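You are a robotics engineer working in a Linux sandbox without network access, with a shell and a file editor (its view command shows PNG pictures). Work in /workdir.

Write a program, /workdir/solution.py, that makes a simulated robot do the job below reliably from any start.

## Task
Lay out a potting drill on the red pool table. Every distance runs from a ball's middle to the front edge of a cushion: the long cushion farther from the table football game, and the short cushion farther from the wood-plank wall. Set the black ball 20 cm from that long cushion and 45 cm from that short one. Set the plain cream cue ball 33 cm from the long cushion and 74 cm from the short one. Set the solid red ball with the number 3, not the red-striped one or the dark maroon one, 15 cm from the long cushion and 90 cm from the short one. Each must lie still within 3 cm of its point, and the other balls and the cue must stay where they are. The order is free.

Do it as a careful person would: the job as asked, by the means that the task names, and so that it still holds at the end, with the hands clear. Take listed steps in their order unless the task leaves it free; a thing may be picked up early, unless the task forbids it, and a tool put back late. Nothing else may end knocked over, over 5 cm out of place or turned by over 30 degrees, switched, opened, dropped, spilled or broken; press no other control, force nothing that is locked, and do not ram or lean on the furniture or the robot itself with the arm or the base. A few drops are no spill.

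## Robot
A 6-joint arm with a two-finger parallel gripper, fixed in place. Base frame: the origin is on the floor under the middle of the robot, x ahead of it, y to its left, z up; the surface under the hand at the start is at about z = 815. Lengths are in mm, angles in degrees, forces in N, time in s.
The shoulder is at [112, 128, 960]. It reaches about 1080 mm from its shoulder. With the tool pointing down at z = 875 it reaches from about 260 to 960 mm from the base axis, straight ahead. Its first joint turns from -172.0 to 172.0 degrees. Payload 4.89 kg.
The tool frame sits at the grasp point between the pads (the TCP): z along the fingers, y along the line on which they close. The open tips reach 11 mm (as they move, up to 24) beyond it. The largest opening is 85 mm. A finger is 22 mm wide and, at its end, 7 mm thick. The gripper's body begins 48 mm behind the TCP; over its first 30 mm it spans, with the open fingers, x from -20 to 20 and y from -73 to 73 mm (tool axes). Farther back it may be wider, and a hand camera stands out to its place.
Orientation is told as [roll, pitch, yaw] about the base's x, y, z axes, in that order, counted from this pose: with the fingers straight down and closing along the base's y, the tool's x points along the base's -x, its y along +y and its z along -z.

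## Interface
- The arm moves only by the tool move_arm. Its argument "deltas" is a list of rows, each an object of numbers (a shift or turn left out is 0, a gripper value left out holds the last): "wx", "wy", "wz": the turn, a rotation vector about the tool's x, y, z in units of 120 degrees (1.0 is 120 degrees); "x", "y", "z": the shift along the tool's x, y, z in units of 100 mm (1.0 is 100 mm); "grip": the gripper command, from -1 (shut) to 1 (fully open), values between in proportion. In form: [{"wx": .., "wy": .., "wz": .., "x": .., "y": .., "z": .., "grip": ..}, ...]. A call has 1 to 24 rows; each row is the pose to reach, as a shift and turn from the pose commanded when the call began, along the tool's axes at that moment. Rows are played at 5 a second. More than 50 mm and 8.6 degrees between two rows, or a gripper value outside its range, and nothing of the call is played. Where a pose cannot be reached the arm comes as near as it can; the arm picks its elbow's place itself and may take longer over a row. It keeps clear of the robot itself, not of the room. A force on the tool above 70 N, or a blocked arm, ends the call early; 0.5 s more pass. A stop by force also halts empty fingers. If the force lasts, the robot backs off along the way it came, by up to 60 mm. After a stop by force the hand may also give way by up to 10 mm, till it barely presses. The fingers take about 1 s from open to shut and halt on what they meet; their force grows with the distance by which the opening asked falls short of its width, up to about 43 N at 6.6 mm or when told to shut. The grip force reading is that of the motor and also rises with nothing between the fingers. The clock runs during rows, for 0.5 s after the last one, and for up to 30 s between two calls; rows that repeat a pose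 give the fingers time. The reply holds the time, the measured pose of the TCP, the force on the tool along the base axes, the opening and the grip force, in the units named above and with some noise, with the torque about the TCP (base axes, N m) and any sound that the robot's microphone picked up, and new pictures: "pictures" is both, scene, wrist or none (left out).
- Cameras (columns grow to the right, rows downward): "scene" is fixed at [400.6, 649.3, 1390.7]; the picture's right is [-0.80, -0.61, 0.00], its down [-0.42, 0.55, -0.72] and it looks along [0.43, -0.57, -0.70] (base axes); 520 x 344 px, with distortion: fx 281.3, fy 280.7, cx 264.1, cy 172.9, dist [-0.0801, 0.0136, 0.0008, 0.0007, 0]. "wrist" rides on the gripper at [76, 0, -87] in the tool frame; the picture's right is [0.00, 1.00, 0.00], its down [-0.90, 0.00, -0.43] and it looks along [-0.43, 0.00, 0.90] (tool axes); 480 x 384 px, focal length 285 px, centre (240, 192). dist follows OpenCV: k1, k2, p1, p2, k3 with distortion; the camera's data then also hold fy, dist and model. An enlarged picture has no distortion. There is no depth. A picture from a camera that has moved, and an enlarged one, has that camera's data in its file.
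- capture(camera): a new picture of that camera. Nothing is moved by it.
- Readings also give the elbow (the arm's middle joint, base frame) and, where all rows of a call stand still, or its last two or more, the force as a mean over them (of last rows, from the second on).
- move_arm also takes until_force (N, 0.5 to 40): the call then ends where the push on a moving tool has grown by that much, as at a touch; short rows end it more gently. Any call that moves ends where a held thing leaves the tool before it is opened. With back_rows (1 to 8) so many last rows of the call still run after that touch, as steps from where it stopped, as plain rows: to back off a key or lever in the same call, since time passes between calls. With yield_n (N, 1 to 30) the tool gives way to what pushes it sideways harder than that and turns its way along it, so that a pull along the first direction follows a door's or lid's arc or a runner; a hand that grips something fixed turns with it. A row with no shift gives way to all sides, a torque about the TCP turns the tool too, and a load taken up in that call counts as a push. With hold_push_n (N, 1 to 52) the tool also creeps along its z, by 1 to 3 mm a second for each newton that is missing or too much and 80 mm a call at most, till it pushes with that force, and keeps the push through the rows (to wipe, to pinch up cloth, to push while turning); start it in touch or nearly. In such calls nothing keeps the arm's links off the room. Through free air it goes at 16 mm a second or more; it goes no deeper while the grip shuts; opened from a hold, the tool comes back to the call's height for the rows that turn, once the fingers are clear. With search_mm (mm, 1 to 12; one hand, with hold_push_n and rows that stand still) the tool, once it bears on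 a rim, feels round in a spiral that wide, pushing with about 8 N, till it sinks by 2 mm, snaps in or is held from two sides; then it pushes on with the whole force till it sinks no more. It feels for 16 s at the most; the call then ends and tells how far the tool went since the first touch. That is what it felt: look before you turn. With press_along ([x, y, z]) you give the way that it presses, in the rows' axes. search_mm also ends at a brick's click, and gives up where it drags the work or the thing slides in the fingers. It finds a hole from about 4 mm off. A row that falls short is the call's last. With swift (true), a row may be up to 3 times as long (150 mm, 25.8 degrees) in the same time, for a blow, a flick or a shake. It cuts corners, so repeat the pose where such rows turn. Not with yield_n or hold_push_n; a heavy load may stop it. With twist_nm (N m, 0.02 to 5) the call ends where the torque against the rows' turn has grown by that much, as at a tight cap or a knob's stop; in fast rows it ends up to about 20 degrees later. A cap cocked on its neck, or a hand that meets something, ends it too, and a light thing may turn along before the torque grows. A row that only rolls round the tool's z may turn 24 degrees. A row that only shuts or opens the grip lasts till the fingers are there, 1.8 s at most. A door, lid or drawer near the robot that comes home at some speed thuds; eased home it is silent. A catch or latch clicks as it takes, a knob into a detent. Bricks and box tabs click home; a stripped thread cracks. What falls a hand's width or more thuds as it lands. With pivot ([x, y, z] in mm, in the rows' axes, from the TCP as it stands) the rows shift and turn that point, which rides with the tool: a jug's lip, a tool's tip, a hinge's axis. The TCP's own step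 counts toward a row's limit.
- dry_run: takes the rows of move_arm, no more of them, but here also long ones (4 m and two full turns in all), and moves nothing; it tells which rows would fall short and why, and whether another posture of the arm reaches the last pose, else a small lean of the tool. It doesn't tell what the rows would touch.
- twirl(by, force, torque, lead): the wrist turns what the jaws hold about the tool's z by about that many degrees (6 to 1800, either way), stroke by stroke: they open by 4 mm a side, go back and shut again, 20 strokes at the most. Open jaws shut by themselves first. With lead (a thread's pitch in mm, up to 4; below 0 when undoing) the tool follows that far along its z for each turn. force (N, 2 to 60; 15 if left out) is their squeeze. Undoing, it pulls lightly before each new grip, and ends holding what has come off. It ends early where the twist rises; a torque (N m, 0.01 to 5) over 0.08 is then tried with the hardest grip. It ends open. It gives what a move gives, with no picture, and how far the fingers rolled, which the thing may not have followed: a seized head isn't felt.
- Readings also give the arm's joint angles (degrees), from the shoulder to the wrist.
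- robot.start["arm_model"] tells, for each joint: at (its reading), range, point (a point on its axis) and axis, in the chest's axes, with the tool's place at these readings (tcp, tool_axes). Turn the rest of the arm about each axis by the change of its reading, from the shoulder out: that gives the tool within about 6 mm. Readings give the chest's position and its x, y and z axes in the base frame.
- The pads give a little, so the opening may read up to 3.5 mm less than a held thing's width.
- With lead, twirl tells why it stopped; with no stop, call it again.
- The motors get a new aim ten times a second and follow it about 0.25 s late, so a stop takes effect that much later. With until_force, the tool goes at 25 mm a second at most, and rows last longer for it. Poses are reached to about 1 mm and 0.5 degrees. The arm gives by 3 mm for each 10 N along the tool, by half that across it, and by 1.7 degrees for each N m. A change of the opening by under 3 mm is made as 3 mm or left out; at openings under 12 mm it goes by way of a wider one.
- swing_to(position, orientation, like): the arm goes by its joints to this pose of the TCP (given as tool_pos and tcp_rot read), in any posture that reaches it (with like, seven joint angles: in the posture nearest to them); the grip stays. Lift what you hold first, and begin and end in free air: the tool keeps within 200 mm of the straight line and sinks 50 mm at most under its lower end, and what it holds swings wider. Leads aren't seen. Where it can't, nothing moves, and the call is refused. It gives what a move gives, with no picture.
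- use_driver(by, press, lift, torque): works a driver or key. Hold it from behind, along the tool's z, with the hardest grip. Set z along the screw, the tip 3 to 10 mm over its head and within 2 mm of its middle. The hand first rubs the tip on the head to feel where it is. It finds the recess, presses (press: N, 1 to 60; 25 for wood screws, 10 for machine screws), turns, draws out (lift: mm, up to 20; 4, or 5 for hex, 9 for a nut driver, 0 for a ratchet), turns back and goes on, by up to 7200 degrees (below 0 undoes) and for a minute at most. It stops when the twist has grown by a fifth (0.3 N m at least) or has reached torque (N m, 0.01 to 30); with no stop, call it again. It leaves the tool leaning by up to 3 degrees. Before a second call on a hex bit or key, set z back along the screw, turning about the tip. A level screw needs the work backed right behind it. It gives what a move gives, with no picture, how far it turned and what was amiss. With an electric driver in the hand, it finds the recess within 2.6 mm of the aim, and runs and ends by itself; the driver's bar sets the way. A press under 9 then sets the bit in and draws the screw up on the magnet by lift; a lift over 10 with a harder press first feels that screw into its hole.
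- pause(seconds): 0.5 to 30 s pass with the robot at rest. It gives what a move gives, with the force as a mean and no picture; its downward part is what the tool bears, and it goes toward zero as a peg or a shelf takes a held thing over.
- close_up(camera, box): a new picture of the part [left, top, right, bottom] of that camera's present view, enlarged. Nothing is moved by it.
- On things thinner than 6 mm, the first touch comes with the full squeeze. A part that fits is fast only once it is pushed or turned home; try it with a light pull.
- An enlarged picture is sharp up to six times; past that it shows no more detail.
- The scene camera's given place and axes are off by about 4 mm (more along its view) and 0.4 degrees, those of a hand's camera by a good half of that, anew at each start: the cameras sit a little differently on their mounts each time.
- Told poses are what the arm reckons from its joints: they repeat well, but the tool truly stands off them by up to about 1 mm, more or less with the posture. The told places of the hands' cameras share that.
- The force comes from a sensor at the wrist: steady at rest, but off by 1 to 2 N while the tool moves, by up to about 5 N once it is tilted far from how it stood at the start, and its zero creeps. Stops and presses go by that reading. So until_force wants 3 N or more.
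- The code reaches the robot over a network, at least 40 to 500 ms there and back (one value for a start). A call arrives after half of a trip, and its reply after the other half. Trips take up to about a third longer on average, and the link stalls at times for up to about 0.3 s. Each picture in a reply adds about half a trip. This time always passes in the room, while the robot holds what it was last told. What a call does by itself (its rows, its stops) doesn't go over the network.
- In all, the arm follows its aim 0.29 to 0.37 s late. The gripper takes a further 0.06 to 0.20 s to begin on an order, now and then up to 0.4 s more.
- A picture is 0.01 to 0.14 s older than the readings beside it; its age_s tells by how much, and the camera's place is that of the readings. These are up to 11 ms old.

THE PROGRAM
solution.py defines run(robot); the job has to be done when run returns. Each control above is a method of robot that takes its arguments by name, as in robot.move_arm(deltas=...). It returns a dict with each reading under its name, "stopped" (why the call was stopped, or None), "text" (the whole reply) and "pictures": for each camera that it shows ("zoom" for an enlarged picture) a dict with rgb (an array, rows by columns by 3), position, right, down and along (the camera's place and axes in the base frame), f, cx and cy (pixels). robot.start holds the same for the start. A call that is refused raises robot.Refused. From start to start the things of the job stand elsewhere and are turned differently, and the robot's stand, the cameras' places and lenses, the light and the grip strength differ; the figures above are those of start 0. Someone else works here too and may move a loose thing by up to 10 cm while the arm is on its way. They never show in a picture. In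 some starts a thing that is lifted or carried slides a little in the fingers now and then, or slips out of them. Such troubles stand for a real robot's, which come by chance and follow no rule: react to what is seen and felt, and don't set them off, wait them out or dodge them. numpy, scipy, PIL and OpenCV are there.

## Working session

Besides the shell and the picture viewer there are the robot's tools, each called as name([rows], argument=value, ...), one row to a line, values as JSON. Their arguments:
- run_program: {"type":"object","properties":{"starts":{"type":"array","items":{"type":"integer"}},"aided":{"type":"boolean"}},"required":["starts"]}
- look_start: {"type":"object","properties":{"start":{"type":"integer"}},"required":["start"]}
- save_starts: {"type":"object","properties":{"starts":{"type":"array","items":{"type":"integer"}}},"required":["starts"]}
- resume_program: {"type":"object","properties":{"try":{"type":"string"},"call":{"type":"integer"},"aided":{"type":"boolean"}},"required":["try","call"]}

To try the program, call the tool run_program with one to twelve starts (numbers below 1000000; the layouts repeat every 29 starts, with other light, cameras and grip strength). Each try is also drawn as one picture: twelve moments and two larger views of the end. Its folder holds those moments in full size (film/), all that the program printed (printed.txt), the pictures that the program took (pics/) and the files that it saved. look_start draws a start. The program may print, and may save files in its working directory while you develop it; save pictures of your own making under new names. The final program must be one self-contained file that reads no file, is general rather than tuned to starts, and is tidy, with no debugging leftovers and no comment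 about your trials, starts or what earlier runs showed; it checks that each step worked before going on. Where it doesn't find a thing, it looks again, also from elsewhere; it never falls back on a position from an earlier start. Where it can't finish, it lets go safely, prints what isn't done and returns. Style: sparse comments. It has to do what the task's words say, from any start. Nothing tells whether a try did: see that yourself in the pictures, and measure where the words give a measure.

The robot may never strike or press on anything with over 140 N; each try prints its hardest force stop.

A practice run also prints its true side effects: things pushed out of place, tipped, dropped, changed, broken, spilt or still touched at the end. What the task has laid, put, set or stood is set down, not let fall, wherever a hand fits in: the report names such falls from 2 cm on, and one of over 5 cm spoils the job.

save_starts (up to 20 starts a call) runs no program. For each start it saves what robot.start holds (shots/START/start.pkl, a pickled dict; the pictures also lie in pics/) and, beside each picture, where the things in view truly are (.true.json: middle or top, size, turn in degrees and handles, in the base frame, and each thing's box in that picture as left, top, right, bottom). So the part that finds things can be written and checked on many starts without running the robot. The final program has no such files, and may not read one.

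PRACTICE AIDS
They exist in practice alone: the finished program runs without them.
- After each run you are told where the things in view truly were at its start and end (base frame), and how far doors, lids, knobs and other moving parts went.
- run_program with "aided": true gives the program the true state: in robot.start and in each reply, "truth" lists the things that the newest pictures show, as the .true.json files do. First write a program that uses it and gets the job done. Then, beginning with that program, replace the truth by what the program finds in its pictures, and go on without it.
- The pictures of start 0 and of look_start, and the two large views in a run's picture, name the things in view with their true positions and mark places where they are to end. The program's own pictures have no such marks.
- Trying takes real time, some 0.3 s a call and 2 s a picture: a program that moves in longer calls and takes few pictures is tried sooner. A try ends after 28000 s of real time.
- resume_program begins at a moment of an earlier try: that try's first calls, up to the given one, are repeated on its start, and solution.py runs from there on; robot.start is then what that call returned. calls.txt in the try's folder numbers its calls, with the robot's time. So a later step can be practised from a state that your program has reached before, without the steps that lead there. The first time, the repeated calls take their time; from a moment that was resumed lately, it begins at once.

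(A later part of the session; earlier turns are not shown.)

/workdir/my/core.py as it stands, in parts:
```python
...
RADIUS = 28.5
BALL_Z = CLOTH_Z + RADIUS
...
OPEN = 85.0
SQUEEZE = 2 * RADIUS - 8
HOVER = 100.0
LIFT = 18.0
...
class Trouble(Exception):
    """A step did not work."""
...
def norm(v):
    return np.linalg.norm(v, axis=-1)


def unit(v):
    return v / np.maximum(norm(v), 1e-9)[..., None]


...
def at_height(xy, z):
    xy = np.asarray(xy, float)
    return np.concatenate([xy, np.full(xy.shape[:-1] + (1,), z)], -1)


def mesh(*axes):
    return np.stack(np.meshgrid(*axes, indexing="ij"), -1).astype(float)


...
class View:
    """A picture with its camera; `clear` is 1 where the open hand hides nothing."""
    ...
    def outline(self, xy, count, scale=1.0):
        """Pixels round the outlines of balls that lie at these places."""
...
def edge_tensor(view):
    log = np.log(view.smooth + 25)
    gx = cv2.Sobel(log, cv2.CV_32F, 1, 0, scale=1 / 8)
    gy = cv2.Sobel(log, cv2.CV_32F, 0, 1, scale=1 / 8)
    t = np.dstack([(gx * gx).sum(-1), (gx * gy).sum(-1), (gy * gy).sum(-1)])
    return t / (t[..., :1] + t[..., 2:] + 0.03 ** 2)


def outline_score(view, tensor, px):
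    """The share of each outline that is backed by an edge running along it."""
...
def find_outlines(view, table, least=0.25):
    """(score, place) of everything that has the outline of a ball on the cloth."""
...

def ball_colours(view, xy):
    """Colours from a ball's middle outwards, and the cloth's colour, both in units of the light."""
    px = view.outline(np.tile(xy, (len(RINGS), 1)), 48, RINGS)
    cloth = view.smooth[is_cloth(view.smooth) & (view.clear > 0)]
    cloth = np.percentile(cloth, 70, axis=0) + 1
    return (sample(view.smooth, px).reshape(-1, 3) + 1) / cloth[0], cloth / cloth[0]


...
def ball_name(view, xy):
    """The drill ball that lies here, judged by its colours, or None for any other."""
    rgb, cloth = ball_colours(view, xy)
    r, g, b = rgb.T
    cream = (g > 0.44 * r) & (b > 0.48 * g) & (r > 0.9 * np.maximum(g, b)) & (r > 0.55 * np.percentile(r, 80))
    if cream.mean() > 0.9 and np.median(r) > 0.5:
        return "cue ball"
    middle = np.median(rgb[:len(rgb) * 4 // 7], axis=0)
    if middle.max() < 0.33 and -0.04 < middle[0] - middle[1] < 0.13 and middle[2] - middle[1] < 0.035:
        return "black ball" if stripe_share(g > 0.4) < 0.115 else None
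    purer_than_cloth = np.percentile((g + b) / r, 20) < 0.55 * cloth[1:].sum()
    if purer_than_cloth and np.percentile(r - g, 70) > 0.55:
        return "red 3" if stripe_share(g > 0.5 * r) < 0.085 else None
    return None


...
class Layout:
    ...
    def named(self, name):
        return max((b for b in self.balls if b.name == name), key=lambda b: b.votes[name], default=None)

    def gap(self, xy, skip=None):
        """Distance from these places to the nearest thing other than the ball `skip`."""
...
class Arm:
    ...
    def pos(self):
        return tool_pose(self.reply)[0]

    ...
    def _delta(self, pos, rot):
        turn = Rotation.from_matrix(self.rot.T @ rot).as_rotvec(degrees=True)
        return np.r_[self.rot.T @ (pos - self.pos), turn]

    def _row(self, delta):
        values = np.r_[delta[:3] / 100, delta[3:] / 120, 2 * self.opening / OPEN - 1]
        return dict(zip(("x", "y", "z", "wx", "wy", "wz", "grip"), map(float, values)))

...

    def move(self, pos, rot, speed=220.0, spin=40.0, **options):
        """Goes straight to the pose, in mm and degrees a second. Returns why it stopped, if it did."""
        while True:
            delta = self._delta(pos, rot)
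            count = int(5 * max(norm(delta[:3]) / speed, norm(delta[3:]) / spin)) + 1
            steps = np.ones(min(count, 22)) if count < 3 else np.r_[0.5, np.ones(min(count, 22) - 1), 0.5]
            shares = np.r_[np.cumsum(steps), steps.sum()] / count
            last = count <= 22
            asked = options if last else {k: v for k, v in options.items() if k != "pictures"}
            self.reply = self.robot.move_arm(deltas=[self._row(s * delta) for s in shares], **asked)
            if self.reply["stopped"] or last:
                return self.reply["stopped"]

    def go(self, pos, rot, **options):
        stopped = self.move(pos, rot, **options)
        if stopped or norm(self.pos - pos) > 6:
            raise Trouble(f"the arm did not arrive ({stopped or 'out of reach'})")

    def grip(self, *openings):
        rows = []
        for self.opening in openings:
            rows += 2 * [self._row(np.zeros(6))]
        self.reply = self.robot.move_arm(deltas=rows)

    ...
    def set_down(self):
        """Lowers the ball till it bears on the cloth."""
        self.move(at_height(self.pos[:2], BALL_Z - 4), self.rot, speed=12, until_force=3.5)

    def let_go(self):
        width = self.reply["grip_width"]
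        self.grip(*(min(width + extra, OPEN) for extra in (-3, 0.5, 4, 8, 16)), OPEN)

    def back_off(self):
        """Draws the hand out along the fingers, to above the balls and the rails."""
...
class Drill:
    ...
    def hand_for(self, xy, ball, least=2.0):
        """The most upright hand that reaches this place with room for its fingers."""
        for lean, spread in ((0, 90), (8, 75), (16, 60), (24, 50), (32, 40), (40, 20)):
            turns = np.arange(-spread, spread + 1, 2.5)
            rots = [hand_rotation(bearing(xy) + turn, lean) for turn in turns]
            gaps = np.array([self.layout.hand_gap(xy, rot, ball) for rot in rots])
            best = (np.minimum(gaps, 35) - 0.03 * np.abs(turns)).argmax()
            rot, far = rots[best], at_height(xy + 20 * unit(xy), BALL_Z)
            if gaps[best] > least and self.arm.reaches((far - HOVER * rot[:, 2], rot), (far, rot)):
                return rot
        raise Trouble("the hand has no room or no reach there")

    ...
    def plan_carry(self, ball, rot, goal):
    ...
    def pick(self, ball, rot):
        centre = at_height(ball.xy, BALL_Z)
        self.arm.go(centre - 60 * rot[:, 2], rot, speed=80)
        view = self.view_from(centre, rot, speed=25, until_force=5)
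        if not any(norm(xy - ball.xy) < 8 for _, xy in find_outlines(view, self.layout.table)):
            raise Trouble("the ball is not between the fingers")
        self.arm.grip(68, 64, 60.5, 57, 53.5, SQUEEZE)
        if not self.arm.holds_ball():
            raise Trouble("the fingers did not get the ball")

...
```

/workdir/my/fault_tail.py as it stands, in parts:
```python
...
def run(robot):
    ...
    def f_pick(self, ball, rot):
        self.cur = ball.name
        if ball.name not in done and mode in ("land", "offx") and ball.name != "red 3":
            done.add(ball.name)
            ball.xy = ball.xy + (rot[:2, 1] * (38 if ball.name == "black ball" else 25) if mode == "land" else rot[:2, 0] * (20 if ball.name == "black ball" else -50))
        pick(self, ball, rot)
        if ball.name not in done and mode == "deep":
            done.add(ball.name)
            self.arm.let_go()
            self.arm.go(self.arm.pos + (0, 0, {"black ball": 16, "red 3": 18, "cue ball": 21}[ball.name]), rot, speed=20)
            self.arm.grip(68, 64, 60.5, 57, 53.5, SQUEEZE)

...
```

run_program(starts=[14,15,16,17,18,20,22,24], aided=true)

```text
start 14: the program ran to its end; ended at 256 s after 141 calls; force stops 0; side effects: none; picture: runs/010_start14/film.png
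truly, at the start (base frame, mm): number eight ball middle [545.0, -99.0, 844.0], turned 21.0 degrees; pool table top [905.0, -534.0, 815.0], turned 180.0 degrees; cue ball middle [770.0, -490.0, 844.0], turned 180.0 degrees; number three ball middle [845.0, 185.0, 844.0], turned -133.0 degrees
truly, at the end (base frame, mm): number eight ball middle [609.0, 5.0, 844.0], turned 25.0 degrees; pool table top [905.0, -534.0, 815.0], turned 180.0 degrees; cue ball middle [739.0, -285.0, 844.0], turned -176.0 degrees; number three ball middle [559.0, -443.0, 844.0], turned -164.0 degrees
MODE drop
black ball: injected slip
red 3: injected slip
cue ball: injected slip
The black ball lies 1 mm from its point.
The red 3 lies 3 mm from its point.
The cue ball lies 2 mm from its point.

start 15: the program ran to its end; ended at 232 s after 101 calls; force stops 0; side effects: none; picture: runs/010_start15/film.png
truly, at the start (base frame, mm): number eight ball middle [648.0, -185.0, 844.0], turned -166.0 degrees; cue ball middle [770.0, -490.0, 844.0], turned 180.0 degrees; number three ball middle [845.0, 185.0, 844.0], turned -133.0 degrees
truly, at the end (base frame, mm): number eight ball middle [611.0, 7.0, 844.0], turned -150.0 degrees; pool table top [905.0, -534.0, 815.0], turned 180.0 degrees; cue ball middle [743.0, -282.0, 844.0], turned -150.0 degrees; number three ball middle [561.0, -441.0, 844.0], turned -158.0 degrees
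MODE deep
The black ball lies 3 mm from its point.
The red 3 lies 4 mm from its point.
The cue ball lies 4 mm from its point.

start 16: the program ran to its end; ended at 243 s after 117 calls; force stops 0; side effects: none; picture: runs/010_start16/film.png
truly, at the start (base frame, mm): number eight ball middle [607.0, -76.0, 844.0], turned -151.0 degrees; pool table top [955.0, -484.0, 815.0], turned 180.0 degrees; cue ball middle [820.0, -440.0, 844.0], turned 180.0 degrees; number three ball middle [895.0, 235.0, 844.0], turned -133.0 degrees
truly, at the end (base frame, mm): number eight ball middle [660.0, 58.0, 844.0], turned -139.0 degrees; pool table top [955.0, -484.0, 815.0], turned 180.0 degrees; cue ball middle [791.0, -232.0, 844.0], turned -171.0 degrees; number three ball middle [610.0, -393.0, 844.0], turned -141.0 degrees
MODE land
black ball: the arm did not arrive (stopped in row 7: the force on the tool changed by as much as was asked; the commanded pose now lies on the row's line, as far along as the tool got)
cue ball: the ball is not between the fingers
The black ball lies 4 mm from its point.
The red 3 lies 2 mm from its point.
The cue ball lies 2 mm from its point.

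start 17: the program ran to its end; ended at 182 s after 95 calls; force stops 0; side effects: none; picture: runs/010_start17/film.png
truly, at the start (base frame, mm): number eight ball middle [584.0, -167.0, 844.0], turned -29.0 degrees; pool table top [905.0, -484.0, 815.0], turned 180.0 degrees; cue ball middle [770.0, -440.0, 844.0], turned 180.0 degrees; number three ball middle [845.0, 235.0, 844.0], turned -133.0 degrees
truly, at the end (base frame, mm): number eight ball middle [609.0, 54.0, 844.0], turned -8.0 degrees; pool table top [905.0, -484.0, 815.0], turned 180.0 degrees; cue ball middle [738.0, -235.0, 844.0], turned -168.0 degrees; number three ball middle [559.0, -396.0, 844.0], turned -136.0 degrees
MODE stale
The black ball lies 4 mm from its point.
The red 3 lies 1 mm from its point.
The cue ball lies 1 mm from its point.

start 18: the program ran to its end; ended at 390 s after 261 calls; force stops 0; side effects: none; picture: runs/010_start18/film.png
truly, at the start (base frame, mm): number eight ball middle [747.0, -148.0, 844.0], turned -138.0 degrees; pool table top [1005.0, -534.0, 815.0], turned 180.0 degrees; cue ball middle [870.0, -490.0, 844.0], turned 180.0 degrees; number three ball middle [945.0, 185.0, 844.0], turned -133.0 degrees
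truly, at the end (base frame, mm): pool table top [1005.0, -534.0, 815.0], turned 180.0 degrees; cue ball middle [941.0, -556.0, 844.0], turned -179.0 degrees; number three ball middle [659.0, -447.0, 844.0], turned -117.0 degrees
MODE pre
pre placed [('black ball', 2), ('red 3', 693), ('cue ball', 1)]
cue ball: the hand has no room or no reach there
cue ball: the hand has no room or no reach there
cue ball: the hand has no room or no reach there
solution.py:138: RuntimeWarning: invalid value encountered in sqrt
  r = scale * RADIUS / np.sqrt(1 - (RADIUS / norm(sight)) ** 2)
cue ball: the ball is not between the fingers
cue ball: the hand has no room or no reach there
cue ball: the hand has no room or no reach there
cue ball: the hand has no room or no reach there
cue ball: the hand has no room or no reach there
The black ball lies 2 mm from its point.
The red 3 lies 1 mm from its point.
Not done: the cue ball is not at its point.

start 20: the program ran to its end; ended at 217 s after 117 calls; force stops 0; side effects: none; picture: runs/010_start20/film.png
truly, at the start (base frame, mm): number eight ball middle [698.0, -82.0, 844.0], turned 61.0 degrees; pool table top [955.0, -484.0, 815.0], turned 180.0 degrees; cue ball middle [820.0, -440.0, 844.0], turned 180.0 degrees; number three ball middle [895.0, 235.0, 844.0], turned -133.0 degrees
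truly, at the end (base frame, mm): number eight ball middle [661.0, 57.0, 844.0], turned 72.0 degrees; pool table top [955.0, -484.0, 815.0], turned 180.0 degrees; cue ball middle [791.0, -234.0, 844.0], turned -168.0 degrees; number three ball middle [609.0, -395.0, 844.0], turned -143.0 degrees
MODE offx
black ball: the ball is not between the fingers
cue ball: the arm did not arrive (out of reach)
The black ball lies 3 mm from its point.
The red 3 lies 1 mm from its point.
The cue ball lies 2 mm from its point.

start 22: the program ran to its end; ended at 390 s after 183 calls; force stops 0; side effects: none; picture: runs/010_start22/film.png
truly, at the start (base frame, mm): number eight ball middle [656.0, -180.0, 844.0], turned -140.0 degrees; pool table top [955.0, -484.0, 815.0], turned 180.0 degrees; cue ball middle [820.0, -440.0, 844.0], turned 180.0 degrees; number three ball middle [895.0, 235.0, 844.0], turned -133.0 degrees
truly, at the end (base frame, mm): number eight ball middle [661.0, 57.0, 844.0], turned -120.0 degrees; pool table top [955.0, -484.0, 815.0], turned 180.0 degrees; cue ball middle [791.0, -233.0, 844.0], turned -168.0 degrees; number three ball middle [611.0, -393.0, 844.0], turned -144.0 degrees
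MODE pre2
pre placed [('black ball', 2), ('red 3', 2), ('cue ball', 1)]
The black ball lies 3 mm from its point.
The red 3 lies 2 mm from its point.
The cue ball lies 1 mm from its point.

start 24: the program ran to its end; ended at 266 s after 147 calls; force stops 0; side effects: none; picture: runs/010_start24/film.png
truly, at the start (base frame, mm): number eight ball middle [707.0, -132.0, 844.0], turned 49.0 degrees; pool table top [955.0, -434.0, 815.0], turned 180.0 degrees; cue ball middle [820.0, -390.0, 844.0], turned 180.0 degrees; number three ball middle [895.0, 285.0, 844.0], turned -133.0 degrees; number six ball middle [923.0, 236.0, 844.0], turned -68.0 degrees; number seven ball middle [952.0, 186.0, 844.0], turned -44.0 degrees; number twelve ball middle [980.0, 137.0, 844.0], turned 29.0 degrees
truly, at the end (base frame, mm): number eight ball middle [660.0, 105.0, 844.0], turned 57.0 degrees; pool table top [955.0, -434.0, 815.0], turned 180.0 degrees; cue ball middle [790.0, -185.0, 844.0], turned -173.0 degrees; number three ball middle [610.0, -345.0, 844.0], turned -180.0 degrees
MODE drop_rack
black ball: injected slip
red 3: injected slip
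cue ball: injected slip
The black ball lies 2 mm from its point.
The red 3 lies 1 mm from its point.
The cue ball lies 1 mm from its point.
```

```bash
cd /workdir && awk '/at_rest/{exit} {print}' runs/010_start18/trace.txt | grep -n -E 'cue|calib|measure' | cut -c1-220; echo; grep -E '^[0-9]+ ' runs/010_start18/trace.txt | awk '$4+0<-480 && $5+0<990' | cut -c1-110 | head -40; python - <<'EOF'
import pickle
L=pickle.load(open('runs/010_start18/log.pkl','rb'))
k=0
for i,(n,kw,r) in enumerate(L):
    if n=='dry_run' and i>150 and len(kw['deltas'])==2:
        k+=1
        if 5<k<14: print(i,r['text'][:330].replace('\n',' | '))
print(L[0][2]['arm_model'])
EOF
```

```text
14:## calibrate [ 2.6 -0.4  0. ]
15:## measure_table (array([507.5, 453.2]), np.float64(0.18), [('black ball', [747.0, -145.0]), ('cue ball', [874.0, -492.0]), (None, [975.0, 135.0]), (None, [1031.0, 36.0]), (None, [1065.0, -13.0]), (None, [1003.0, 85.0
33:## hover_over ('cue ball', array([ 869.8, -489.7]), {None: 0.0, 'cue ball': np.float64(4.8259374636467126e-05)}, np.float64(226.27324125316812))
58:## calibrate [ 2.2 -1.6  0. ]
59:## measure_table (array([509.3, 453.2]), np.float64(0.03), [('black ball', [541.0, -165.0]), ('cue ball', [946.0, -558.0]), (None, [1031.0, 36.0]), (None, [973.0, 134.0]), ('red 3', [946.0, 185.0]), (None, [1002.0, 86
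99:## hover_over ('cue ball', array([ 941.2, -555.7]), {None: 0.0, 'cue ball': np.float64(2.2180009892975387e-05)}, np.float64(127.88474228887162))

77 118.1 [855.4, -481.2, 901.6] [0.0, -15.9, -29.5] w 85.3 0.0 F [-1.0, 1.1, 0.3] 5  
78 122.2 [869.7, -489.8, 843.3] [0.0, -15.9, -29.5] w 85.3 0.0 F [-0.7, 1.3, 1.0] 15 PIC 
79 126.7 [869.5, -489.9, 843.6] [0.0, -15.9, -29.0] w 56.8 33.7 F [-1.0, 1.3, 0.9] 12  
80 128.4 [870.0, -490.0, 861.6] [0.0, -15.9, -29.5] w 56.8 34.0 F [-1.2, 0.8, -1.9] 3  
81 131.0 [905.0, -522.6, 861.1] [0.0, -24.2, -29.9] w 56.8 34.2 F [-1.8, 1.0, -1.3] 7  
82 133.5 [940.4, -555.6, 861.7] [0.1, -39.8, -30.7] w 56.8 33.8 F [-2.4, 2.0, -0.5] 7  
83 136.8 [940.8, -555.1, 843.3] [0.1, -39.8, -30.7] w 56.8 34.0 F [-2.1, 1.4, 1.9] 12  stopped in row 12: the 
84 141.8 [940.8, -555.0, 843.3] [0.1, -39.8, -30.7] w 85.3 0.1 F [-2.4, 1.6, 1.6] 12  
85 144.9 [883.2, -521.1, 923.2] [0.1, -39.8, -30.7] w 85.3 0.1 F [-2.0, 1.6, 1.1] 10  
208 343.3 [885.9, -523.2, 920.0] [0.2, -40.0, -30.7] w 85.3 0.0 F [-2.4, 2.1, 1.0] 11 PIC 
212 347.1 [907.7, -535.8, 889.1] [0.2, -40.0, -30.7] w 85.3 0.0 F [-2.7, 1.5, 0.8] 5  
213 351.0 [941.4, -555.9, 843.8] [-0.4, -40.0, -30.2] w 85.3 0.2 F [-2.3, 2.0, 1.0] 14 PIC 
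214 354.5 [884.1, -521.8, 923.2] [-0.4, -40.0, -30.3] w 85.3 0.1 F [-2.1, 1.7, 0.4] 10  
176 would fall short: row 1, 2 (row 1: joint 3 at its end (1 is at the shoulder); short by 193.0 mm and 5.0 degrees; no clear posture reaches the last pose from here)
177 would fall short: row 1, 2 (row 1: joint 3 at its end (1 is at the shoulder); short by 127.0 mm and 5.0 degrees; no clear posture reaches the last pose from here)
178 would fall short: row 1, 2 (row 1: joint 3 at its end (1 is at the shoulder); short by 37.0 mm and 2.0 degrees; no clear posture reaches the last pose from here)
179 would fall short: row 2 (row 2: joint 3 at its end (1 is at the shoulder); short by 45.0 mm and 0.0 degrees; no clear posture reaches the last pose from here)
180 would fall short: row 2 (row 2: joint 3 at its end (1 is at the shoulder); short by 4.0 mm and 0.0 degrees; no clear posture reaches the last pose from here)
184 would fall short: row 1, 2 (row 1: joint 3 at its end (1 is at the shoulder); short by 237.0 mm and 9.0 degrees; no clear posture reaches the last pose from here)
185 would fall short: row 1, 2 (row 1: joint 3 at its end (1 is at the shoulder); short by 191.0 mm and 5.0 degrees; no clear posture reaches the last pose from here)
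186 would fall short: row 1, 2 (row 1: joint 3 at its end (1 is at the shoulder); short by 126.0 mm and 5.0 degrees; no clear posture reaches the last pose from here)
{'at': [-36.88, -0.75, 0.0, 87.98, 87.09, 90.01, -36.9], 'range': [[-170.0, 170.0], [-95.0, 112.0], [0.0, 0.0], [2.0, 164.0], [-66.0, 273.0], [-170.0, 170.0], [-175.0, 175.0]], 'point': [[60.0, 0.0, 0.0], [142.8, 110.4, 0.0], [142.8, 110.4, 0.0], [59.8, 8.9, 425.0], [372.9, -226.1, 443.9], [449.2, -124.5, 443.9], [528.9, -184.4, 343.7]], 'axis': [[0.0, 0.0, 1.0], [0.6002, 0.7999, 0.0], [0.0, 0.0, 0.0], [0.6002, 0.7999, 0.0], [-0.6002, -0.7999, 0.0], [-0.7999, 0.6002, 0.0024], [-0.002, 0.0013, -1.0]], 'slides': [False, False, False, False, False, False, False], 'tcp': [528.7, -184.2, 201.6], 'tool_axes': [[-1.0, -0.0003, 0.002], [-0.0003, 1.0, 0.0013], [-0.002, 0.0013, -1.0]]}
```

```bash
cd /workdir && python my/ev.py runs/010_start{14,15,16,20,24} | cut -c1-700; python - <<'EOF'
s=open('my/core.py').read()
def rep(a,b,n=1):
    global s
    assert s.count(a)==n,(a,s.count(a))
    s=s.replace(a,b)
rep('''def ball_colours(view, xy):''','''def outline_near(view, xy):
    """The best score of a ball's outline within a few mm of this place, for a view from very near."""
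    px = view.outline(np.tile(xy, (5, 1)), 64, np.linspace(0.94, 1.06, 5))
    shifts = mesh(*2 * [np.arange(-18, 19, 1.5)])[..., None, None, :]
    return outline_score(view, edge_tensor(view), px + shifts).max()


def ball_colours(view, xy):''')
rep('if not any(norm(xy - ball.xy) < 8 for _, xy in find_outlines(view, self.layout.table)):','if outline_near(view, ball.xy) < 0.25:')
rep('at_height(xy + 20 * unit(xy), BALL_Z)','at_height(xy + 12 * unit(xy), BALL_Z)')
open('my/core.py','w').write(s)
EOF
cat > my/t5.py <<'EOF'
import pickle,sys,glob,collections
sys.path.insert(0,'my')
from core import *
R=collections.defaultdict(list)
for f in sorted(glob.glob('runs/00[89]*')+glob.glob('runs/01*')):
    try: L=pickle.load(open(f+'/log.pkl','rb'))
    except FileNotFoundError: continue
    for i,(n,kw,r) in enumerate(L):
        if 'wrist' in r.get('pictures',{}) and r['tool_pos'][2]<850:
            v=View(r,'wrist'); p=np.array(r['tool_pos'])
            T=[(norm(np.array(t['centre'])-p),t['name'].split()[-2]) for t in r.get('truth',[]) if 'centre' in t]
            d,nm=min(T) if T else (999,'none')
            s=outline_near(v,p[:2])
            if d>5: print(f,i,nm,round(d,1),round(float(s),2))
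            else:
                R[nm].append(s)
                R['shifted '+nm].append(max(outline_near(v,p[:2]+v.hand[:2,:2]@o) for o in ((0,14),(0,-14),(20,0),(-20,0))))
for k,v in R.items(): print(k,len(v),np.percentile(v,[0,5,50,95,100]).round(2))
EOF
python my/t5.py
```

```text
runs/010_start14 force 34 gap3 ['11.1', '72.2'] 44 moved eight by [21.0, 43.0, -17.0] tcp-dist 22; 81 moved three by [-19.0, -87.0, -18.0] tcp-dist 21; 118 moved cue by [-2.0, 82.0, -17.0] tcp-dist 23
runs/010_start15 force 30 gap3 ['10.1'] 93 slide cue [0.0, 0.0, -14.0]
runs/010_start16 force 19 gap3 ['10.3'] 94 moved cue by [5.0, 10.0, 0.0] tcp-dist 14
runs/010_start20 force 34 gap3 ['10.0'] 
runs/010_start24 force 39 gap3 ['8.30', '37.2'] 45 moved eight by [-14.0, 90.0, -18.0] tcp-dist 19; 85 moved three by [-30.0, 18.0, -17.0] tcp-dist 38; 108 slide three [1.0, -1.0, -7.0]; 124 moved cue by [-6.0, 75.0, -16.0] tcp-dist 26; 125 moved cue by [1.0, 3.0, 0.0] tcp-dist 25
runs/010_start16 94 cue 13.7 0.16
runs/010_start20 42 eight 21.8 0.08
eight 28 [0.69 0.75 0.8  0.86 0.89]
shifted eight 28 [0.12 0.16 0.21 0.26 0.27]
three 27 [0.72 0.75 0.8  0.86 0.88]
shifted three 27 [0.12 0.16 0.24 0.31 0.35]
cue 29 [0.65 0.78 0.89 0.91 0.93]
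shifted cue 29 [0.14 0.14 0.23 0.5  0.65]
```

```bash
cd /workdir && sed -i 's/if outline_near(view, ball.xy) < 0.25:/if outline_near(view, ball.xy) < 0.4:/' my/core.py && cat my/core.py my/dev_tail.py my/fault_tail.py > solution.py
```

```text
(no output)
```

run_program(starts=[18], aided=true)

```text
start 18: the program ran to its end; ended at 369 s after 197 calls; force stops 0; side effects: none; picture: runs/011_start18/film.png
truly, at the start (base frame, mm): number eight ball middle [747.0, -148.0, 844.0], turned -138.0 degrees; pool table top [1005.0, -534.0, 815.0], turned 180.0 degrees; cue ball middle [870.0, -490.0, 844.0], turned 180.0 degrees; number three ball middle [945.0, 185.0, 844.0], turned -133.0 degrees
truly, at the end (base frame, mm): number eight ball middle [712.0, 3.0, 844.0], turned -127.0 degrees; pool table top [1005.0, -534.0, 815.0], turned 180.0 degrees; cue ball middle [839.0, -287.0, 844.0], turned -167.0 degrees; number three ball middle [660.0, -447.0, 844.0], turned -115.0 degrees
MODE pre
pre placed [('black ball', 2), ('red 3', 690), ('cue ball', 2)]
The black ball lies 2 mm from its point.
The red 3 lies 2 mm from its point.
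The cue ball lies 1 mm from its point.
```

```bash
cd /workdir && cat my/core.py my/dev_tail.py > solution.py
```

```text
(no output)
```

run_program(starts=[1,2,4,6,8,9,10,12,13,19,21,23], aided=true)

```text
start 1: the program ran to its end; ended at 177 s after 95 calls; force stops 0; side effects: none; picture: runs/012_start1/film.png
truly, at the start (base frame, mm): number eight ball middle [522.0, -110.0, 844.0], turned 74.0 degrees; pool table top [905.0, -484.0, 815.0], turned 180.0 degrees; cue ball middle [770.0, -440.0, 844.0], turned 180.0 degrees; number three ball middle [845.0, 235.0, 844.0], turned -133.0 degrees
truly, at the end (base frame, mm): number eight ball middle [612.0, 51.0, 844.0], turned 90.0 degrees; pool table top [905.0, -484.0, 815.0], turned 180.0 degrees; cue ball middle [741.0, -239.0, 844.0], turned -168.0 degrees; number three ball middle [561.0, -399.0, 844.0], turned -133.0 degrees
The black ball lies 4 mm from its point.
The red 3 lies 2 mm from its point.
The cue ball lies 1 mm from its point.

start 2: the program ran to its end; ended at 194 s after 97 calls; force stops 0; side effects: none; picture: runs/012_start2/film.png
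truly, at the start (base frame, mm): number eight ball middle [687.0, -158.0, 844.0], turned -15.0 degrees; pool table top [955.0, -534.0, 815.0], turned 180.0 degrees; cue ball middle [820.0, -490.0, 844.0], turned 180.0 degrees; number three ball middle [895.0, 185.0, 844.0], turned -133.0 degrees
truly, at the end (base frame, mm): number eight ball middle [661.0, 8.0, 844.0], turned -2.0 degrees; pool table top [955.0, -534.0, 815.0], turned 180.0 degrees; cue ball middle [792.0, -281.0, 844.0], turned -168.0 degrees; number three ball middle [611.0, -441.0, 844.0], turned -144.0 degrees
The black ball lies 3 mm from its point.
The red 3 lies 5 mm from its point.
The cue ball lies 4 mm from its point.

start 4: the program ran to its end; ended at 184 s after 94 calls; force stops 0; side effects: none; picture: runs/012_start4/film.png
truly, at the start (base frame, mm): number eight ball middle [634.0, -59.0, 844.0], turned -106.0 degrees; pool table top [955.0, -484.0, 815.0], turned 180.0 degrees; cue ball middle [820.0, -440.0, 844.0], turned 180.0 degrees; number three ball middle [895.0, 235.0, 844.0], turned -133.0 degrees
truly, at the end (base frame, mm): number eight ball middle [659.0, 61.0, 844.0], turned -96.0 degrees; pool table top [955.0, -484.0, 815.0], turned 180.0 degrees; cue ball middle [789.0, -228.0, 844.0], turned -168.0 degrees; number three ball middle [606.0, -387.0, 844.0], turned -145.0 degrees
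The black ball lies 7 mm from its point.
The red 3 lies 4 mm from its point.
The cue ball lies 4 mm from its point.

start 6: the program ran to its end; ended at 167 s after 93 calls; force stops 0; side effects: none; picture: runs/012_start6/film.png
truly, at the start (base frame, mm): number eight ball middle [595.0, -87.0, 844.0], turned -63.0 degrees; pool table top [905.0, -534.0, 815.0], turned 180.0 degrees; cue ball middle [770.0, -490.0, 844.0], turned 180.0 degrees; number three ball middle [845.0, 185.0, 844.0], turned -133.0 degrees
truly, at the end (base frame, mm): number eight ball middle [610.0, 7.0, 844.0], turned -54.0 degrees; pool table top [905.0, -534.0, 815.0], turned 180.0 degrees; cue ball middle [740.0, -283.0, 844.0], turned -168.0 degrees; number three ball middle [560.0, -443.0, 844.0], turned -144.0 degrees
The black ball lies 2 mm from its point.
The red 3 lies 2 mm from its point.
The cue ball lies 0 mm from its point.

start 8: the program ran to its end; ended at 176 s after 102 calls; force stops 0; side effects: none; picture: runs/012_start8/film.png
truly, at the start (base frame, mm): number eight ball middle [747.0, -115.0, 844.0], turned 90.0 degrees; pool table top [1005.0, -534.0, 815.0], turned 180.0 degrees; cue ball middle [870.0, -490.0, 844.0], turned 180.0 degrees; number three ball middle [945.0, 185.0, 844.0], turned -133.0 degrees
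truly, at the end (base frame, mm): number eight ball middle [710.0, 6.0, 844.0], turned 99.0 degrees; pool table top [1005.0, -534.0, 815.0], turned 180.0 degrees; cue ball middle [838.0, -283.0, 844.0], turned -169.0 degrees; number three ball middle [657.0, -444.0, 844.0], turned -114.0 degrees
The black ball lies 5 mm from its point.
The red 3 lies 2 mm from its point.
The cue ball lies 2 mm from its point.

start 9: the program ran to its end; ended at 186 s after 96 calls; force stops 0; side effects: none; picture: runs/012_start9/film.png
truly, at the start (base frame, mm): number eight ball middle [642.0, -155.0, 844.0], turned -27.0 degrees; pool table top [955.0, -484.0, 815.0], turned 180.0 degrees; cue ball middle [820.0, -440.0, 844.0], turned 180.0 degrees; number three ball middle [895.0, 235.0, 844.0], turned -133.0 degrees
truly, at the end (base frame, mm): number eight ball middle [660.0, 54.0, 844.0], turned -9.0 degrees; pool table top [955.0, -484.0, 815.0], turned 180.0 degrees; cue ball middle [789.0, -235.0, 844.0], turned -169.0 degrees; number three ball middle [609.0, -395.0, 844.0], turned -139.0 degrees
The black ball lies 3 mm from its point.
The red 3 lies 1 mm from its point.
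The cue ball lies 1 mm from its point.

start 10: the program ran to its end; ended at 199 s after 99 calls; force stops 0; side effects: none; picture: runs/012_start10/film.png
truly, at the start (base frame, mm): number eight ball middle [568.0, -106.0, 844.0], turned -45.0 degrees; pool table top [905.0, -434.0, 815.0], turned 180.0 degrees; cue ball middle [770.0, -390.0, 844.0], turned 180.0 degrees; number three ball middle [845.0, 285.0, 844.0], turned -133.0 degrees
truly, at the end (base frame, mm): number eight ball middle [609.0, 104.0, 844.0], turned -25.0 degrees; pool table top [905.0, -434.0, 815.0], turned 180.0 degrees; cue ball middle [739.0, -185.0, 844.0], turned -166.0 degrees; number three ball middle [559.0, -344.0, 844.0], turned -136.0 degrees
The black ball lies 2 mm from its point.
The red 3 lies 1 mm from its point.
The cue ball lies 2 mm from its point.

start 12: the program ran to its end; ended at 179 s after 99 calls; force stops 0; side effects: none; picture: runs/012_start12/film.png
truly, at the start (base frame, mm): number eight ball middle [645.0, -66.0, 844.0], turned 180.0 degrees; pool table top [955.0, -534.0, 815.0], turned 180.0 degrees; cue ball middle [820.0, -490.0, 844.0], turned 180.0 degrees; number three ball middle [895.0, 185.0, 844.0], turned -133.0 degrees
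truly, at the end (base frame, mm): number eight ball middle [659.0, 6.0, 844.0], turned -174.0 degrees; pool table top [955.0, -534.0, 815.0], turned 180.0 degrees; cue ball middle [790.0, -285.0, 844.0], turned -169.0 degrees; number three ball middle [610.0, -444.0, 844.0], turned -142.0 degrees
The black ball lies 1 mm from its point.
The red 3 lies 2 mm from its point.
The cue ball lies 1 mm from its point.

start 13: the program ran to its end; ended at 217 s after 96 calls; force stops 0; side effects: none; picture: runs/012_start13/film.png
truly, at the start (base frame, mm): number eight ball middle [566.0, -108.0, 844.0], turned 73.0 degrees; pool table top [955.0, -434.0, 815.0], turned 180.0 degrees; cue ball middle [820.0, -390.0, 844.0], turned 180.0 degrees; number three ball middle [895.0, 285.0, 844.0], turned -133.0 degrees
truly, at the end (base frame, mm): number eight ball middle [661.0, 105.0, 844.0], turned 93.0 degrees; pool table top [955.0, -434.0, 815.0], turned 180.0 degrees; cue ball middle [790.0, -186.0, 844.0], turned -168.0 degrees; number three ball middle [609.0, -345.0, 844.0], turned -134.0 degrees
The black ball lies 1 mm from its point.
The red 3 lies 1 mm from its point.
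The cue ball lies 1 mm from its point.

start 19: the program ran to its end; ended at 193 s after 92 calls; force stops 0; side effects: none; picture: runs/012_start19/film.png
truly, at the start (base frame, mm): number eight ball middle [534.0, -126.0, 844.0], turned 107.0 degrees; pool table top [905.0, -484.0, 815.0], turned 180.0 degrees; cue ball middle [770.0, -440.0, 844.0], turned 180.0 degrees; number three ball middle [845.0, 235.0, 844.0], turned -133.0 degrees; number six ball middle [873.0, 186.0, 844.0], turned -68.0 degrees; number eleven ball middle [902.0, 235.0, 844.0], turned 89.0 degrees
truly, at the end (base frame, mm): number eight ball middle [610.0, 55.0, 844.0], turned 125.0 degrees; pool table top [905.0, -484.0, 815.0], turned 180.0 degrees; cue ball middle [739.0, -236.0, 844.0], turned -168.0 degrees; number three ball middle [558.0, -395.0, 844.0], turned -137.0 degrees
The black ball lies 2 mm from its point.
The red 3 lies 1 mm from its point.
The cue ball lies 2 mm from its point.

start 21: the program ran to its end; ended at 164 s after 93 calls; force stops 0; side effects: none; picture: runs/012_start21/film.png
truly, at the start (base frame, mm): number eight ball middle [609.0, -175.0, 844.0], turned -154.0 degrees; pool table top [905.0, -534.0, 815.0], turned 180.0 degrees; cue ball middle [770.0, -490.0, 844.0], turned 180.0 degrees; number three ball middle [845.0, 185.0, 844.0], turned -133.0 degrees
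truly, at the end (base frame, mm): number eight ball middle [611.0, 5.0, 844.0], turned -137.0 degrees; pool table top [905.0, -534.0, 815.0], turned 180.0 degrees; cue ball middle [739.0, -285.0, 844.0], turned -168.0 degrees; number three ball middle [560.0, -445.0, 844.0], turned -140.0 degrees
The black ball lies 2 mm from its point.
The red 3 lies 2 mm from its point.
The cue ball lies 1 mm from its point.

start 23: the program ran to its end; ended at 211 s after 95 calls; force stops 0; side effects: none; picture: runs/012_start23/film.png
truly, at the start (base frame, mm): number eight ball middle [609.0, -37.0, 844.0], turned -48.0 degrees; pool table top [955.0, -434.0, 815.0], turned 180.0 degrees; cue ball middle [820.0, -390.0, 844.0], turned 180.0 degrees; number three ball middle [895.0, 285.0, 844.0], turned -133.0 degrees
truly, at the end (base frame, mm): number eight ball middle [660.0, 104.0, 844.0], turned -36.0 degrees; pool table top [955.0, -434.0, 815.0], turned 180.0 degrees; cue ball middle [788.0, -187.0, 844.0], turned -168.0 degrees; number three ball middle [608.0, -345.0, 844.0], turned -135.0 degrees
The black ball lies 3 mm from its point.
The red 3 lies 4 mm from its point.
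The cue ball lies 3 mm from its point.
```

```bash
cd /workdir && python my/ev.py runs/012* | cut -c1-400
```

```text
runs/012_start1 force 22 gap3 ['6.60'] 
runs/012_start10 force 22 gap3 ['9.68'] 
runs/012_start12 force 26 gap3 ['8.88'] 
runs/012_start13 force 20 gap3 ['10.0'] 72 slide three [1.0, -1.0, -6.0]
runs/012_start19 force 42 gap3 ['8.76'] 65 slide three [1.0, -0.0, -11.0]
runs/012_start2 force 22 gap3 ['9.80'] 89 slide cue [0.0, -1.0, -3.0]
runs/012_start21 force 18 gap3 ['10.2'] 44 slide eight [0.0, 0.0, -5.0]; 66 slide three [-1.0, 0.0, -8.0]; 86 slide cue [-1.0, 1.0, -4.0]
runs/012_start23 force 38 gap3 ['10.5'] 
runs/012_start4 force 21 gap3 ['7.86'] 
runs/012_start6 force 17 gap3 ['9.32'] 
runs/012_start8 force 30 gap3 ['10.4'] 73 slide three [0.0, 0.0, -6.0]
runs/012_start9 force 32 gap3 ['9.02'] 
```

```bash
cd /workdir && python - <<'EOF'
import pickle,glob,numpy as np,collections
worst=collections.defaultdict(list); names=collections.Counter()
for f in sorted(glob.glob('runs/00[89]*')+glob.glob('runs/012*')):
    L=pickle.load(open(f+'/log.pkl','rb'))
    T={t['name']:t for t in L[0][2]['truth']}
    pick3=next(i for i,(n,kw,r) in enumerate(L) if r.get('finger_force',0)>8 and r['tool_pos'][0]>800 and r['tool_pos'][1]>150)
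    c3=np.array(T['number three ball']['centre']) if 'number three ball' in T else None
    before={};after={}
    for i,(n,kw,r) in enumerate(L):
        for t in r.get('truth',[]):
            p=t.get('centre') or t.get('top')
            if i<pick3-2: before.setdefault(t['name'],np.array(p))
            if i>pick3+2: after[t['name']]=np.array(p)
    for k in before:
        if k in after and not any(w in k for w in('three','eight','cue ball')): worst[k].append(float(np.linalg.norm(before[k]-after[k])))
for k,v in worst.items(): print(k,len(v),round(max(v),1))
EOF
```

```text
pool table 28 0.0
number seven ball 28 0.0
number twelve ball 27 0.0
number six ball 28 0.0
number fifteen ball 27 0.0
number fourteen ball 28 0.0
number eleven ball 28 0.0
number five ball 28 0.0
number four ball 27 0.0
number two ball 27 0.0
number nine ball 27 0.0
number ten ball 27 0.0
number one ball 27 0.0
pool cue 21 0.0
number thirteen ball 3 0.0
```

```bash
cd /workdir && python - <<'EOF'
s=open('my/core.py').read()
def rep(a,b,n=1):
    global s
    assert s.count(a)==n,(a,s.count(a))
    s=s.replace(a,b)
a=s.index('    def move(self, pos, rot'); b=s.index('    def go(self')
s=s[:a]+'''    def move(self, pos, rot, speed=220.0, spin=40.0, **options):
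        """Goes straight to the pose, in mm and degrees a second. Returns why it stopped, if it did."""
        for _ in range(8):
            delta = self._delta(pos, rot)
            needed = int(5 * max(norm(delta[:3]) / speed, norm(delta[3:]) / spin)) + 1
            count = min(needed, 22)
            steps = np.ones(count) if count < 3 else np.r_[0.5, np.ones(count - 1), 0.5]
            shares = np.r_[np.cumsum(steps), count] / needed
            asked = {k: v for k, v in options.items() if k != "pictures" or count == needed}
            self.reply = self.robot.move_arm(deltas=[self._row(s * delta) for s in shares], **asked)
            if self.reply["stopped"] or count == needed:
                return self.reply["stopped"]
        return "no headway"

'''+s[b:]
rep('''    def grip(self, *openings):
        rows = []
        for self.opening in openings:
            rows += 2 * [self._row(np.zeros(6))]
''','''    def grip(self, openings):
        """Moves the fingers in small steps, so that they set no ball rolling."""
        rows = []
        for opening in openings:
            self.opening = opening
            rows += 2 * [self._row(np.zeros(6))]
''')
rep('''    def let_go(self):
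        width = self.reply["grip_width"]
        self.grip(*(min(width + extra, OPEN) for extra in (-3, 0.5, 4, 8, 16)), OPEN)

''','')
rep('self.arm.grip(68, 64, 60.5, 57, 53.5, SQUEEZE)','self.arm.grip(CLOSING)')
rep('self.arm.let_go()','self.arm.grip(OPENING)')
rep('SQUEEZE = 2 * RADIUS - 8\n','CLOSING = (68, 64, 60.5, 57, 53.5, 49)\nOPENING = (53.5, 57, 60.5, 64.5, 72.5, OPEN)\n')
rep('''    if cream.mean() > 0.9 and''','''    if cream.mean() > 0.9 and''')
rep('''    cream = (g > 0.44 * r) & (b > 0.48 * g) & (r > 0.9 * np.maximum(g, b)) & (r > 0.55 * np.percentile(r, 80))
''','''    lit = r > 0.55 * np.percentile(r, 80)
    cream = lit & (g > 0.44 * r) & (b > 0.48 * g) & (r > 0.9 * np.maximum(g, b))
''')
open('my/core.py','w').write(s)
t=open('my/fault_tail.py').read()
t=t.replace('self.arm.let_go()','self.arm.grip(OPENING)').replace('self.arm.grip(68, 64, 60.5, 57, 53.5, SQUEEZE)','self.arm.grip(CLOSING)')
open('my/fault_tail.py','w').write(t)
EOF
awk 'length>108{print FILENAME": "FNR": "length}' my/core.py; python -m pyflakes my/core.py 2>&1 | head; wc -l my/core.py; sed -n '/^class Drill/,$p' my/core.py | sed -n '/def find(self/,$p'
```

```text
python3.13: No module named pyflakes
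732 my/core.py
    def find(self, name, near):
        """The named ball; if its place isn't known, searches outwards from `near`."""
        searches = [(near, 370.0, 0.0), (near, 300.0, 40.0)]
        for shift, height, turn in ((0.0, 370.0, 0.0), (-120.0, 290.0, -25.0)):
            searches += [(s, height, turn) for s in
                         sorted(self.survey_spots(shift), key=lambda s: norm(s - near))]
        for search in searches:
            if self.layout.named(name):
                break
            self.look_at(*search)
        if self.layout.named(name) is None:
            raise NotFound(f"the {name} was not found")
        return self.layout.named(name)

    def hand_for(self, xy, ball, least=2.0):
        """The most upright hand that reaches this place with room for its fingers."""
        for lean, spread in ((0, 90), (8, 75), (16, 60), (24, 50), (32, 40), (40, 20)):
            turns = np.arange(-spread, spread + 1, 2.5)
            rots = [hand_rotation(bearing(xy) + turn, lean) for turn in turns]
            gaps = np.array([self.layout.hand_gap(xy, rot, ball) for rot in rots])
            best = (np.minimum(gaps, 35) - 0.03 * np.abs(turns)).argmax()
            rot, far = rots[best], at_height(xy + 12 * unit(xy), BALL_Z)
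            if gaps[best] > least and self.arm.reaches((far - HOVER * rot[:, 2], rot), (far, rot)):
                return rot
        raise Trouble("the hand has no room or no reach there")

    def hover_over(self, name, near):
        """Follows the ball till it lies under the hand, with room for the fingers."""
        for _ in range(5):
            near = self.find(name, near).xy
            rot = self.hand_for(near, self.layout.named(name))
            self.look(at_height(near, BALL_Z) - HOVER * rot[:, 2], rot)
            ball = self.layout.named(name)
            if ball and norm(ball.xy - near) < 10 and self.layout.hand_gap(ball.xy, rot, ball) > 2:
                return ball, rot
        raise Trouble(f"the {name} was not confirmed from close by")

    def plan_carry(self, ball, rot, goal):
        if self.layout.gap(goal[None], ball)[0] < RADIUS + 2:
            raise Trouble("something lies on the point")
        (start, via, end, goal), room = self.layout.route(ball, goal)
        z = BALL_Z + (LIFT if room > 50 else 2 * RADIUS + LIFT)
        final = self.hand_for(goal, ball)
        path = [(ball.xy, rot), (start, rot), (via, self.hand_for(via, ball, -np.inf)),
                (end, final), (goal, final)]
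        return [(at_height(xy, z), r) for xy, r in path]

    def pick(self, ball, rot):
        centre = at_height(ball.xy, BALL_Z)
        self.arm.go(centre - 60 * rot[:, 2], rot, speed=80)
        view = self.view_from(centre, rot, speed=25, until_force=5)
        if outline_near(view, ball.xy) < 0.4:
            raise Trouble("the ball is not between the fingers")
        self.arm.grip(CLOSING)
        if not self.arm.holds_ball():
            raise Trouble("the fingers did not get the ball")

    def carry(self, path):
        """Low and slow, so that a ball that slips neither falls nor rolls far."""
        for pos, rot in path:
            if norm(pos - self.arm.pos) > 3 or np.abs(rot - self.arm.rot).max() > 0.03:
                stopped = self.arm.move(pos, rot, speed=55, spin=20)
                if not self.arm.holds_ball():
                    raise Trouble("the ball slipped out")
                if stopped or norm(self.arm.pos - pos) > 6:
                    raise Trouble(f"the carry was cut short ({stopped})")

    def release(self):
        if self.arm.opening < OPEN:
            if self.arm.holds_ball():
                self.arm.set_down()
            self.arm.grip(OPENING)
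        self.arm.back_off()

    def move_ball(self, name):
        goal = self.goals[name]
        source = self.find(name, goal).xy
        for xy in np.linspace(goal, source, int(norm(goal - source) / 300) + 1, endpoint=False):
            self.look_at(xy)
        ball, rot = self.hover_over(name, source)
        if self.miss(name) <= GOOD_ENOUGH:
            return
        path = self.plan_carry(ball, rot, goal)
        try:
            self.pick(ball, rot)
            self.layout.balls = [b for b in self.layout.balls if b.name != name]
            self.carry(path)
        finally:
            self.release()
            self.look_at(self.arm.pos[:2], 290.0)

    def miss(self, name):
        ball = self.layout.named(name)
        return norm(ball.xy - self.goals[name]) if ball else np.inf

    def at_rest(self, names):
        """Sees these balls anew, and tells whether all are still where they were last seen."""
        before = {name: self.layout.named(name) for name in names}
        self.layout.balls = [b for b in self.layout.balls if b not in before.values()]
        self.look_at(np.mean(list(self.goals.values()), 0), 410.0)
        for name in names:
            if self.layout.named(name) is None:
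                self.look_at(before[name].xy)
        now = {name: self.layout.named(name) for name in names}
        return all(now[n] and norm(now[n].xy - before[n].xy) < 8 for n in names)

    def lay_out(self):
        tries = dict.fromkeys(DRILL, TRIES)
        for _ in range(4 * TRIES):
            todo = [n for n in DRILL if tries[n] > 0
                    and self.miss(n) > GOOD_ENOUGH * (1 if tries[n] > TRIES / 2 else 2)]
            if not todo:
                if self.at_rest([n for n in DRILL if self.layout.named(n)]):
                    return
                continue
            name = max(todo, key=lambda n: min(
                self.layout.gap(self.goals[n][None], self.layout.named(n))[0], 2.5 * RADIUS))
            tries[name] -= 1
            try:
                self.move_ball(name)
            except (Trouble, self.robot.Refused) as trouble:
                print(f"{name}: {trouble}")
                if isinstance(trouble, NotFound):
                    tries[name] -= TRIES // 2


def run(robot):
    drill = Drill(robot)
    try:
        drill.measure_table()
        drill.lay_out()
    except (Trouble, robot.Refused) as trouble:
        print(f"Stopped: {trouble}")
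    drill.release()
    for name in DRILL:
        miss = drill.miss(name) if drill.goals else np.inf
        if miss <= TOLERANCE:
            print(f"The {name} lies {miss:.0f} mm from its point.")
        else:
            print(f"Not done: the {name} is not at its point.")
```

```bash
cd /workdir && python - <<'EOF'
s=open('my/core.py').read()
def rep(a,b,n=1):
    global s
    assert s.count(a)==n,(a,s.count(a))
    s=s.replace(a,b)
rep('''        self.move(at_height(self.pos[:2], BALL_Z - 4), self.rot, speed=12, until_force=3.5)
''','''        for _ in range(3):
            self.move(at_height(self.pos[:2], BALL_Z - 4), self.rot, speed=12, until_force=3.5)
            if self.pos[2] < BALL_Z + RADIUS / 2:
                return
''')
rep('''            name = max(todo, key=lambda n: min(
                self.layout.gap(self.goals[n][None], self.layout.named(n))[0], 2.5 * RADIUS))
''','''            name = max(todo, key=lambda n: min(self.room_at_goal(n), 2.5 * RADIUS))
''')
rep('''    def at_rest(self, names):''','''    def room_at_goal(self, name):
        return self.layout.gap(self.goals[name][None], self.layout.named(name))[0]

    def at_rest(self, names):''')
rep('''    def plan_carry(self, ball, rot, goal):
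        if self.layout.gap(goal[None], ball)[0] < RADIUS + 2:
            raise Trouble("something lies on the point")
''','''    def plan_carry(self, ball, rot, goal):
''')
rep('''            return
        path = self.plan_carry(ball, rot, goal)
''','''            return
        if self.room_at_goal(name) < RADIUS + 2:
            raise Trouble("something lies on the point")
        path = self.plan_carry(ball, rot, goal)
''')
open('my/core.py','w').write(s)
import random
random.seed(5)
used={130,245}
lay=list(range(29)); random.shuffle(lay)
print([29*random.randrange(20,34000)+k for k in lay+lay[:7]])
EOF
cp my/core.py solution.py; python -c "import solution"; grep -n '#' solution.py
```

```text
[303895, 137311, 264319, 845990, 241377, 251903, 3972, 10696, 398646, 410106, 315808, 316976, 550406, 596693, 378587, 389763, 345830, 374739, 728893, 568443, 41557, 687026, 789139, 316010, 277494, 501972, 124375, 631280, 573320, 6993, 642781, 126047, 589659, 675942, 582271, 914282]
10:# Distances from the long and from the short cushion; all lengths are in mm.
78:# ---------------------------------------------------------------- pictures
236:# ---------------------------------------------------------------- the table
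430:# ---------------------------------------------------------------- the arm
506:# ---------------------------------------------------------------- the job
```

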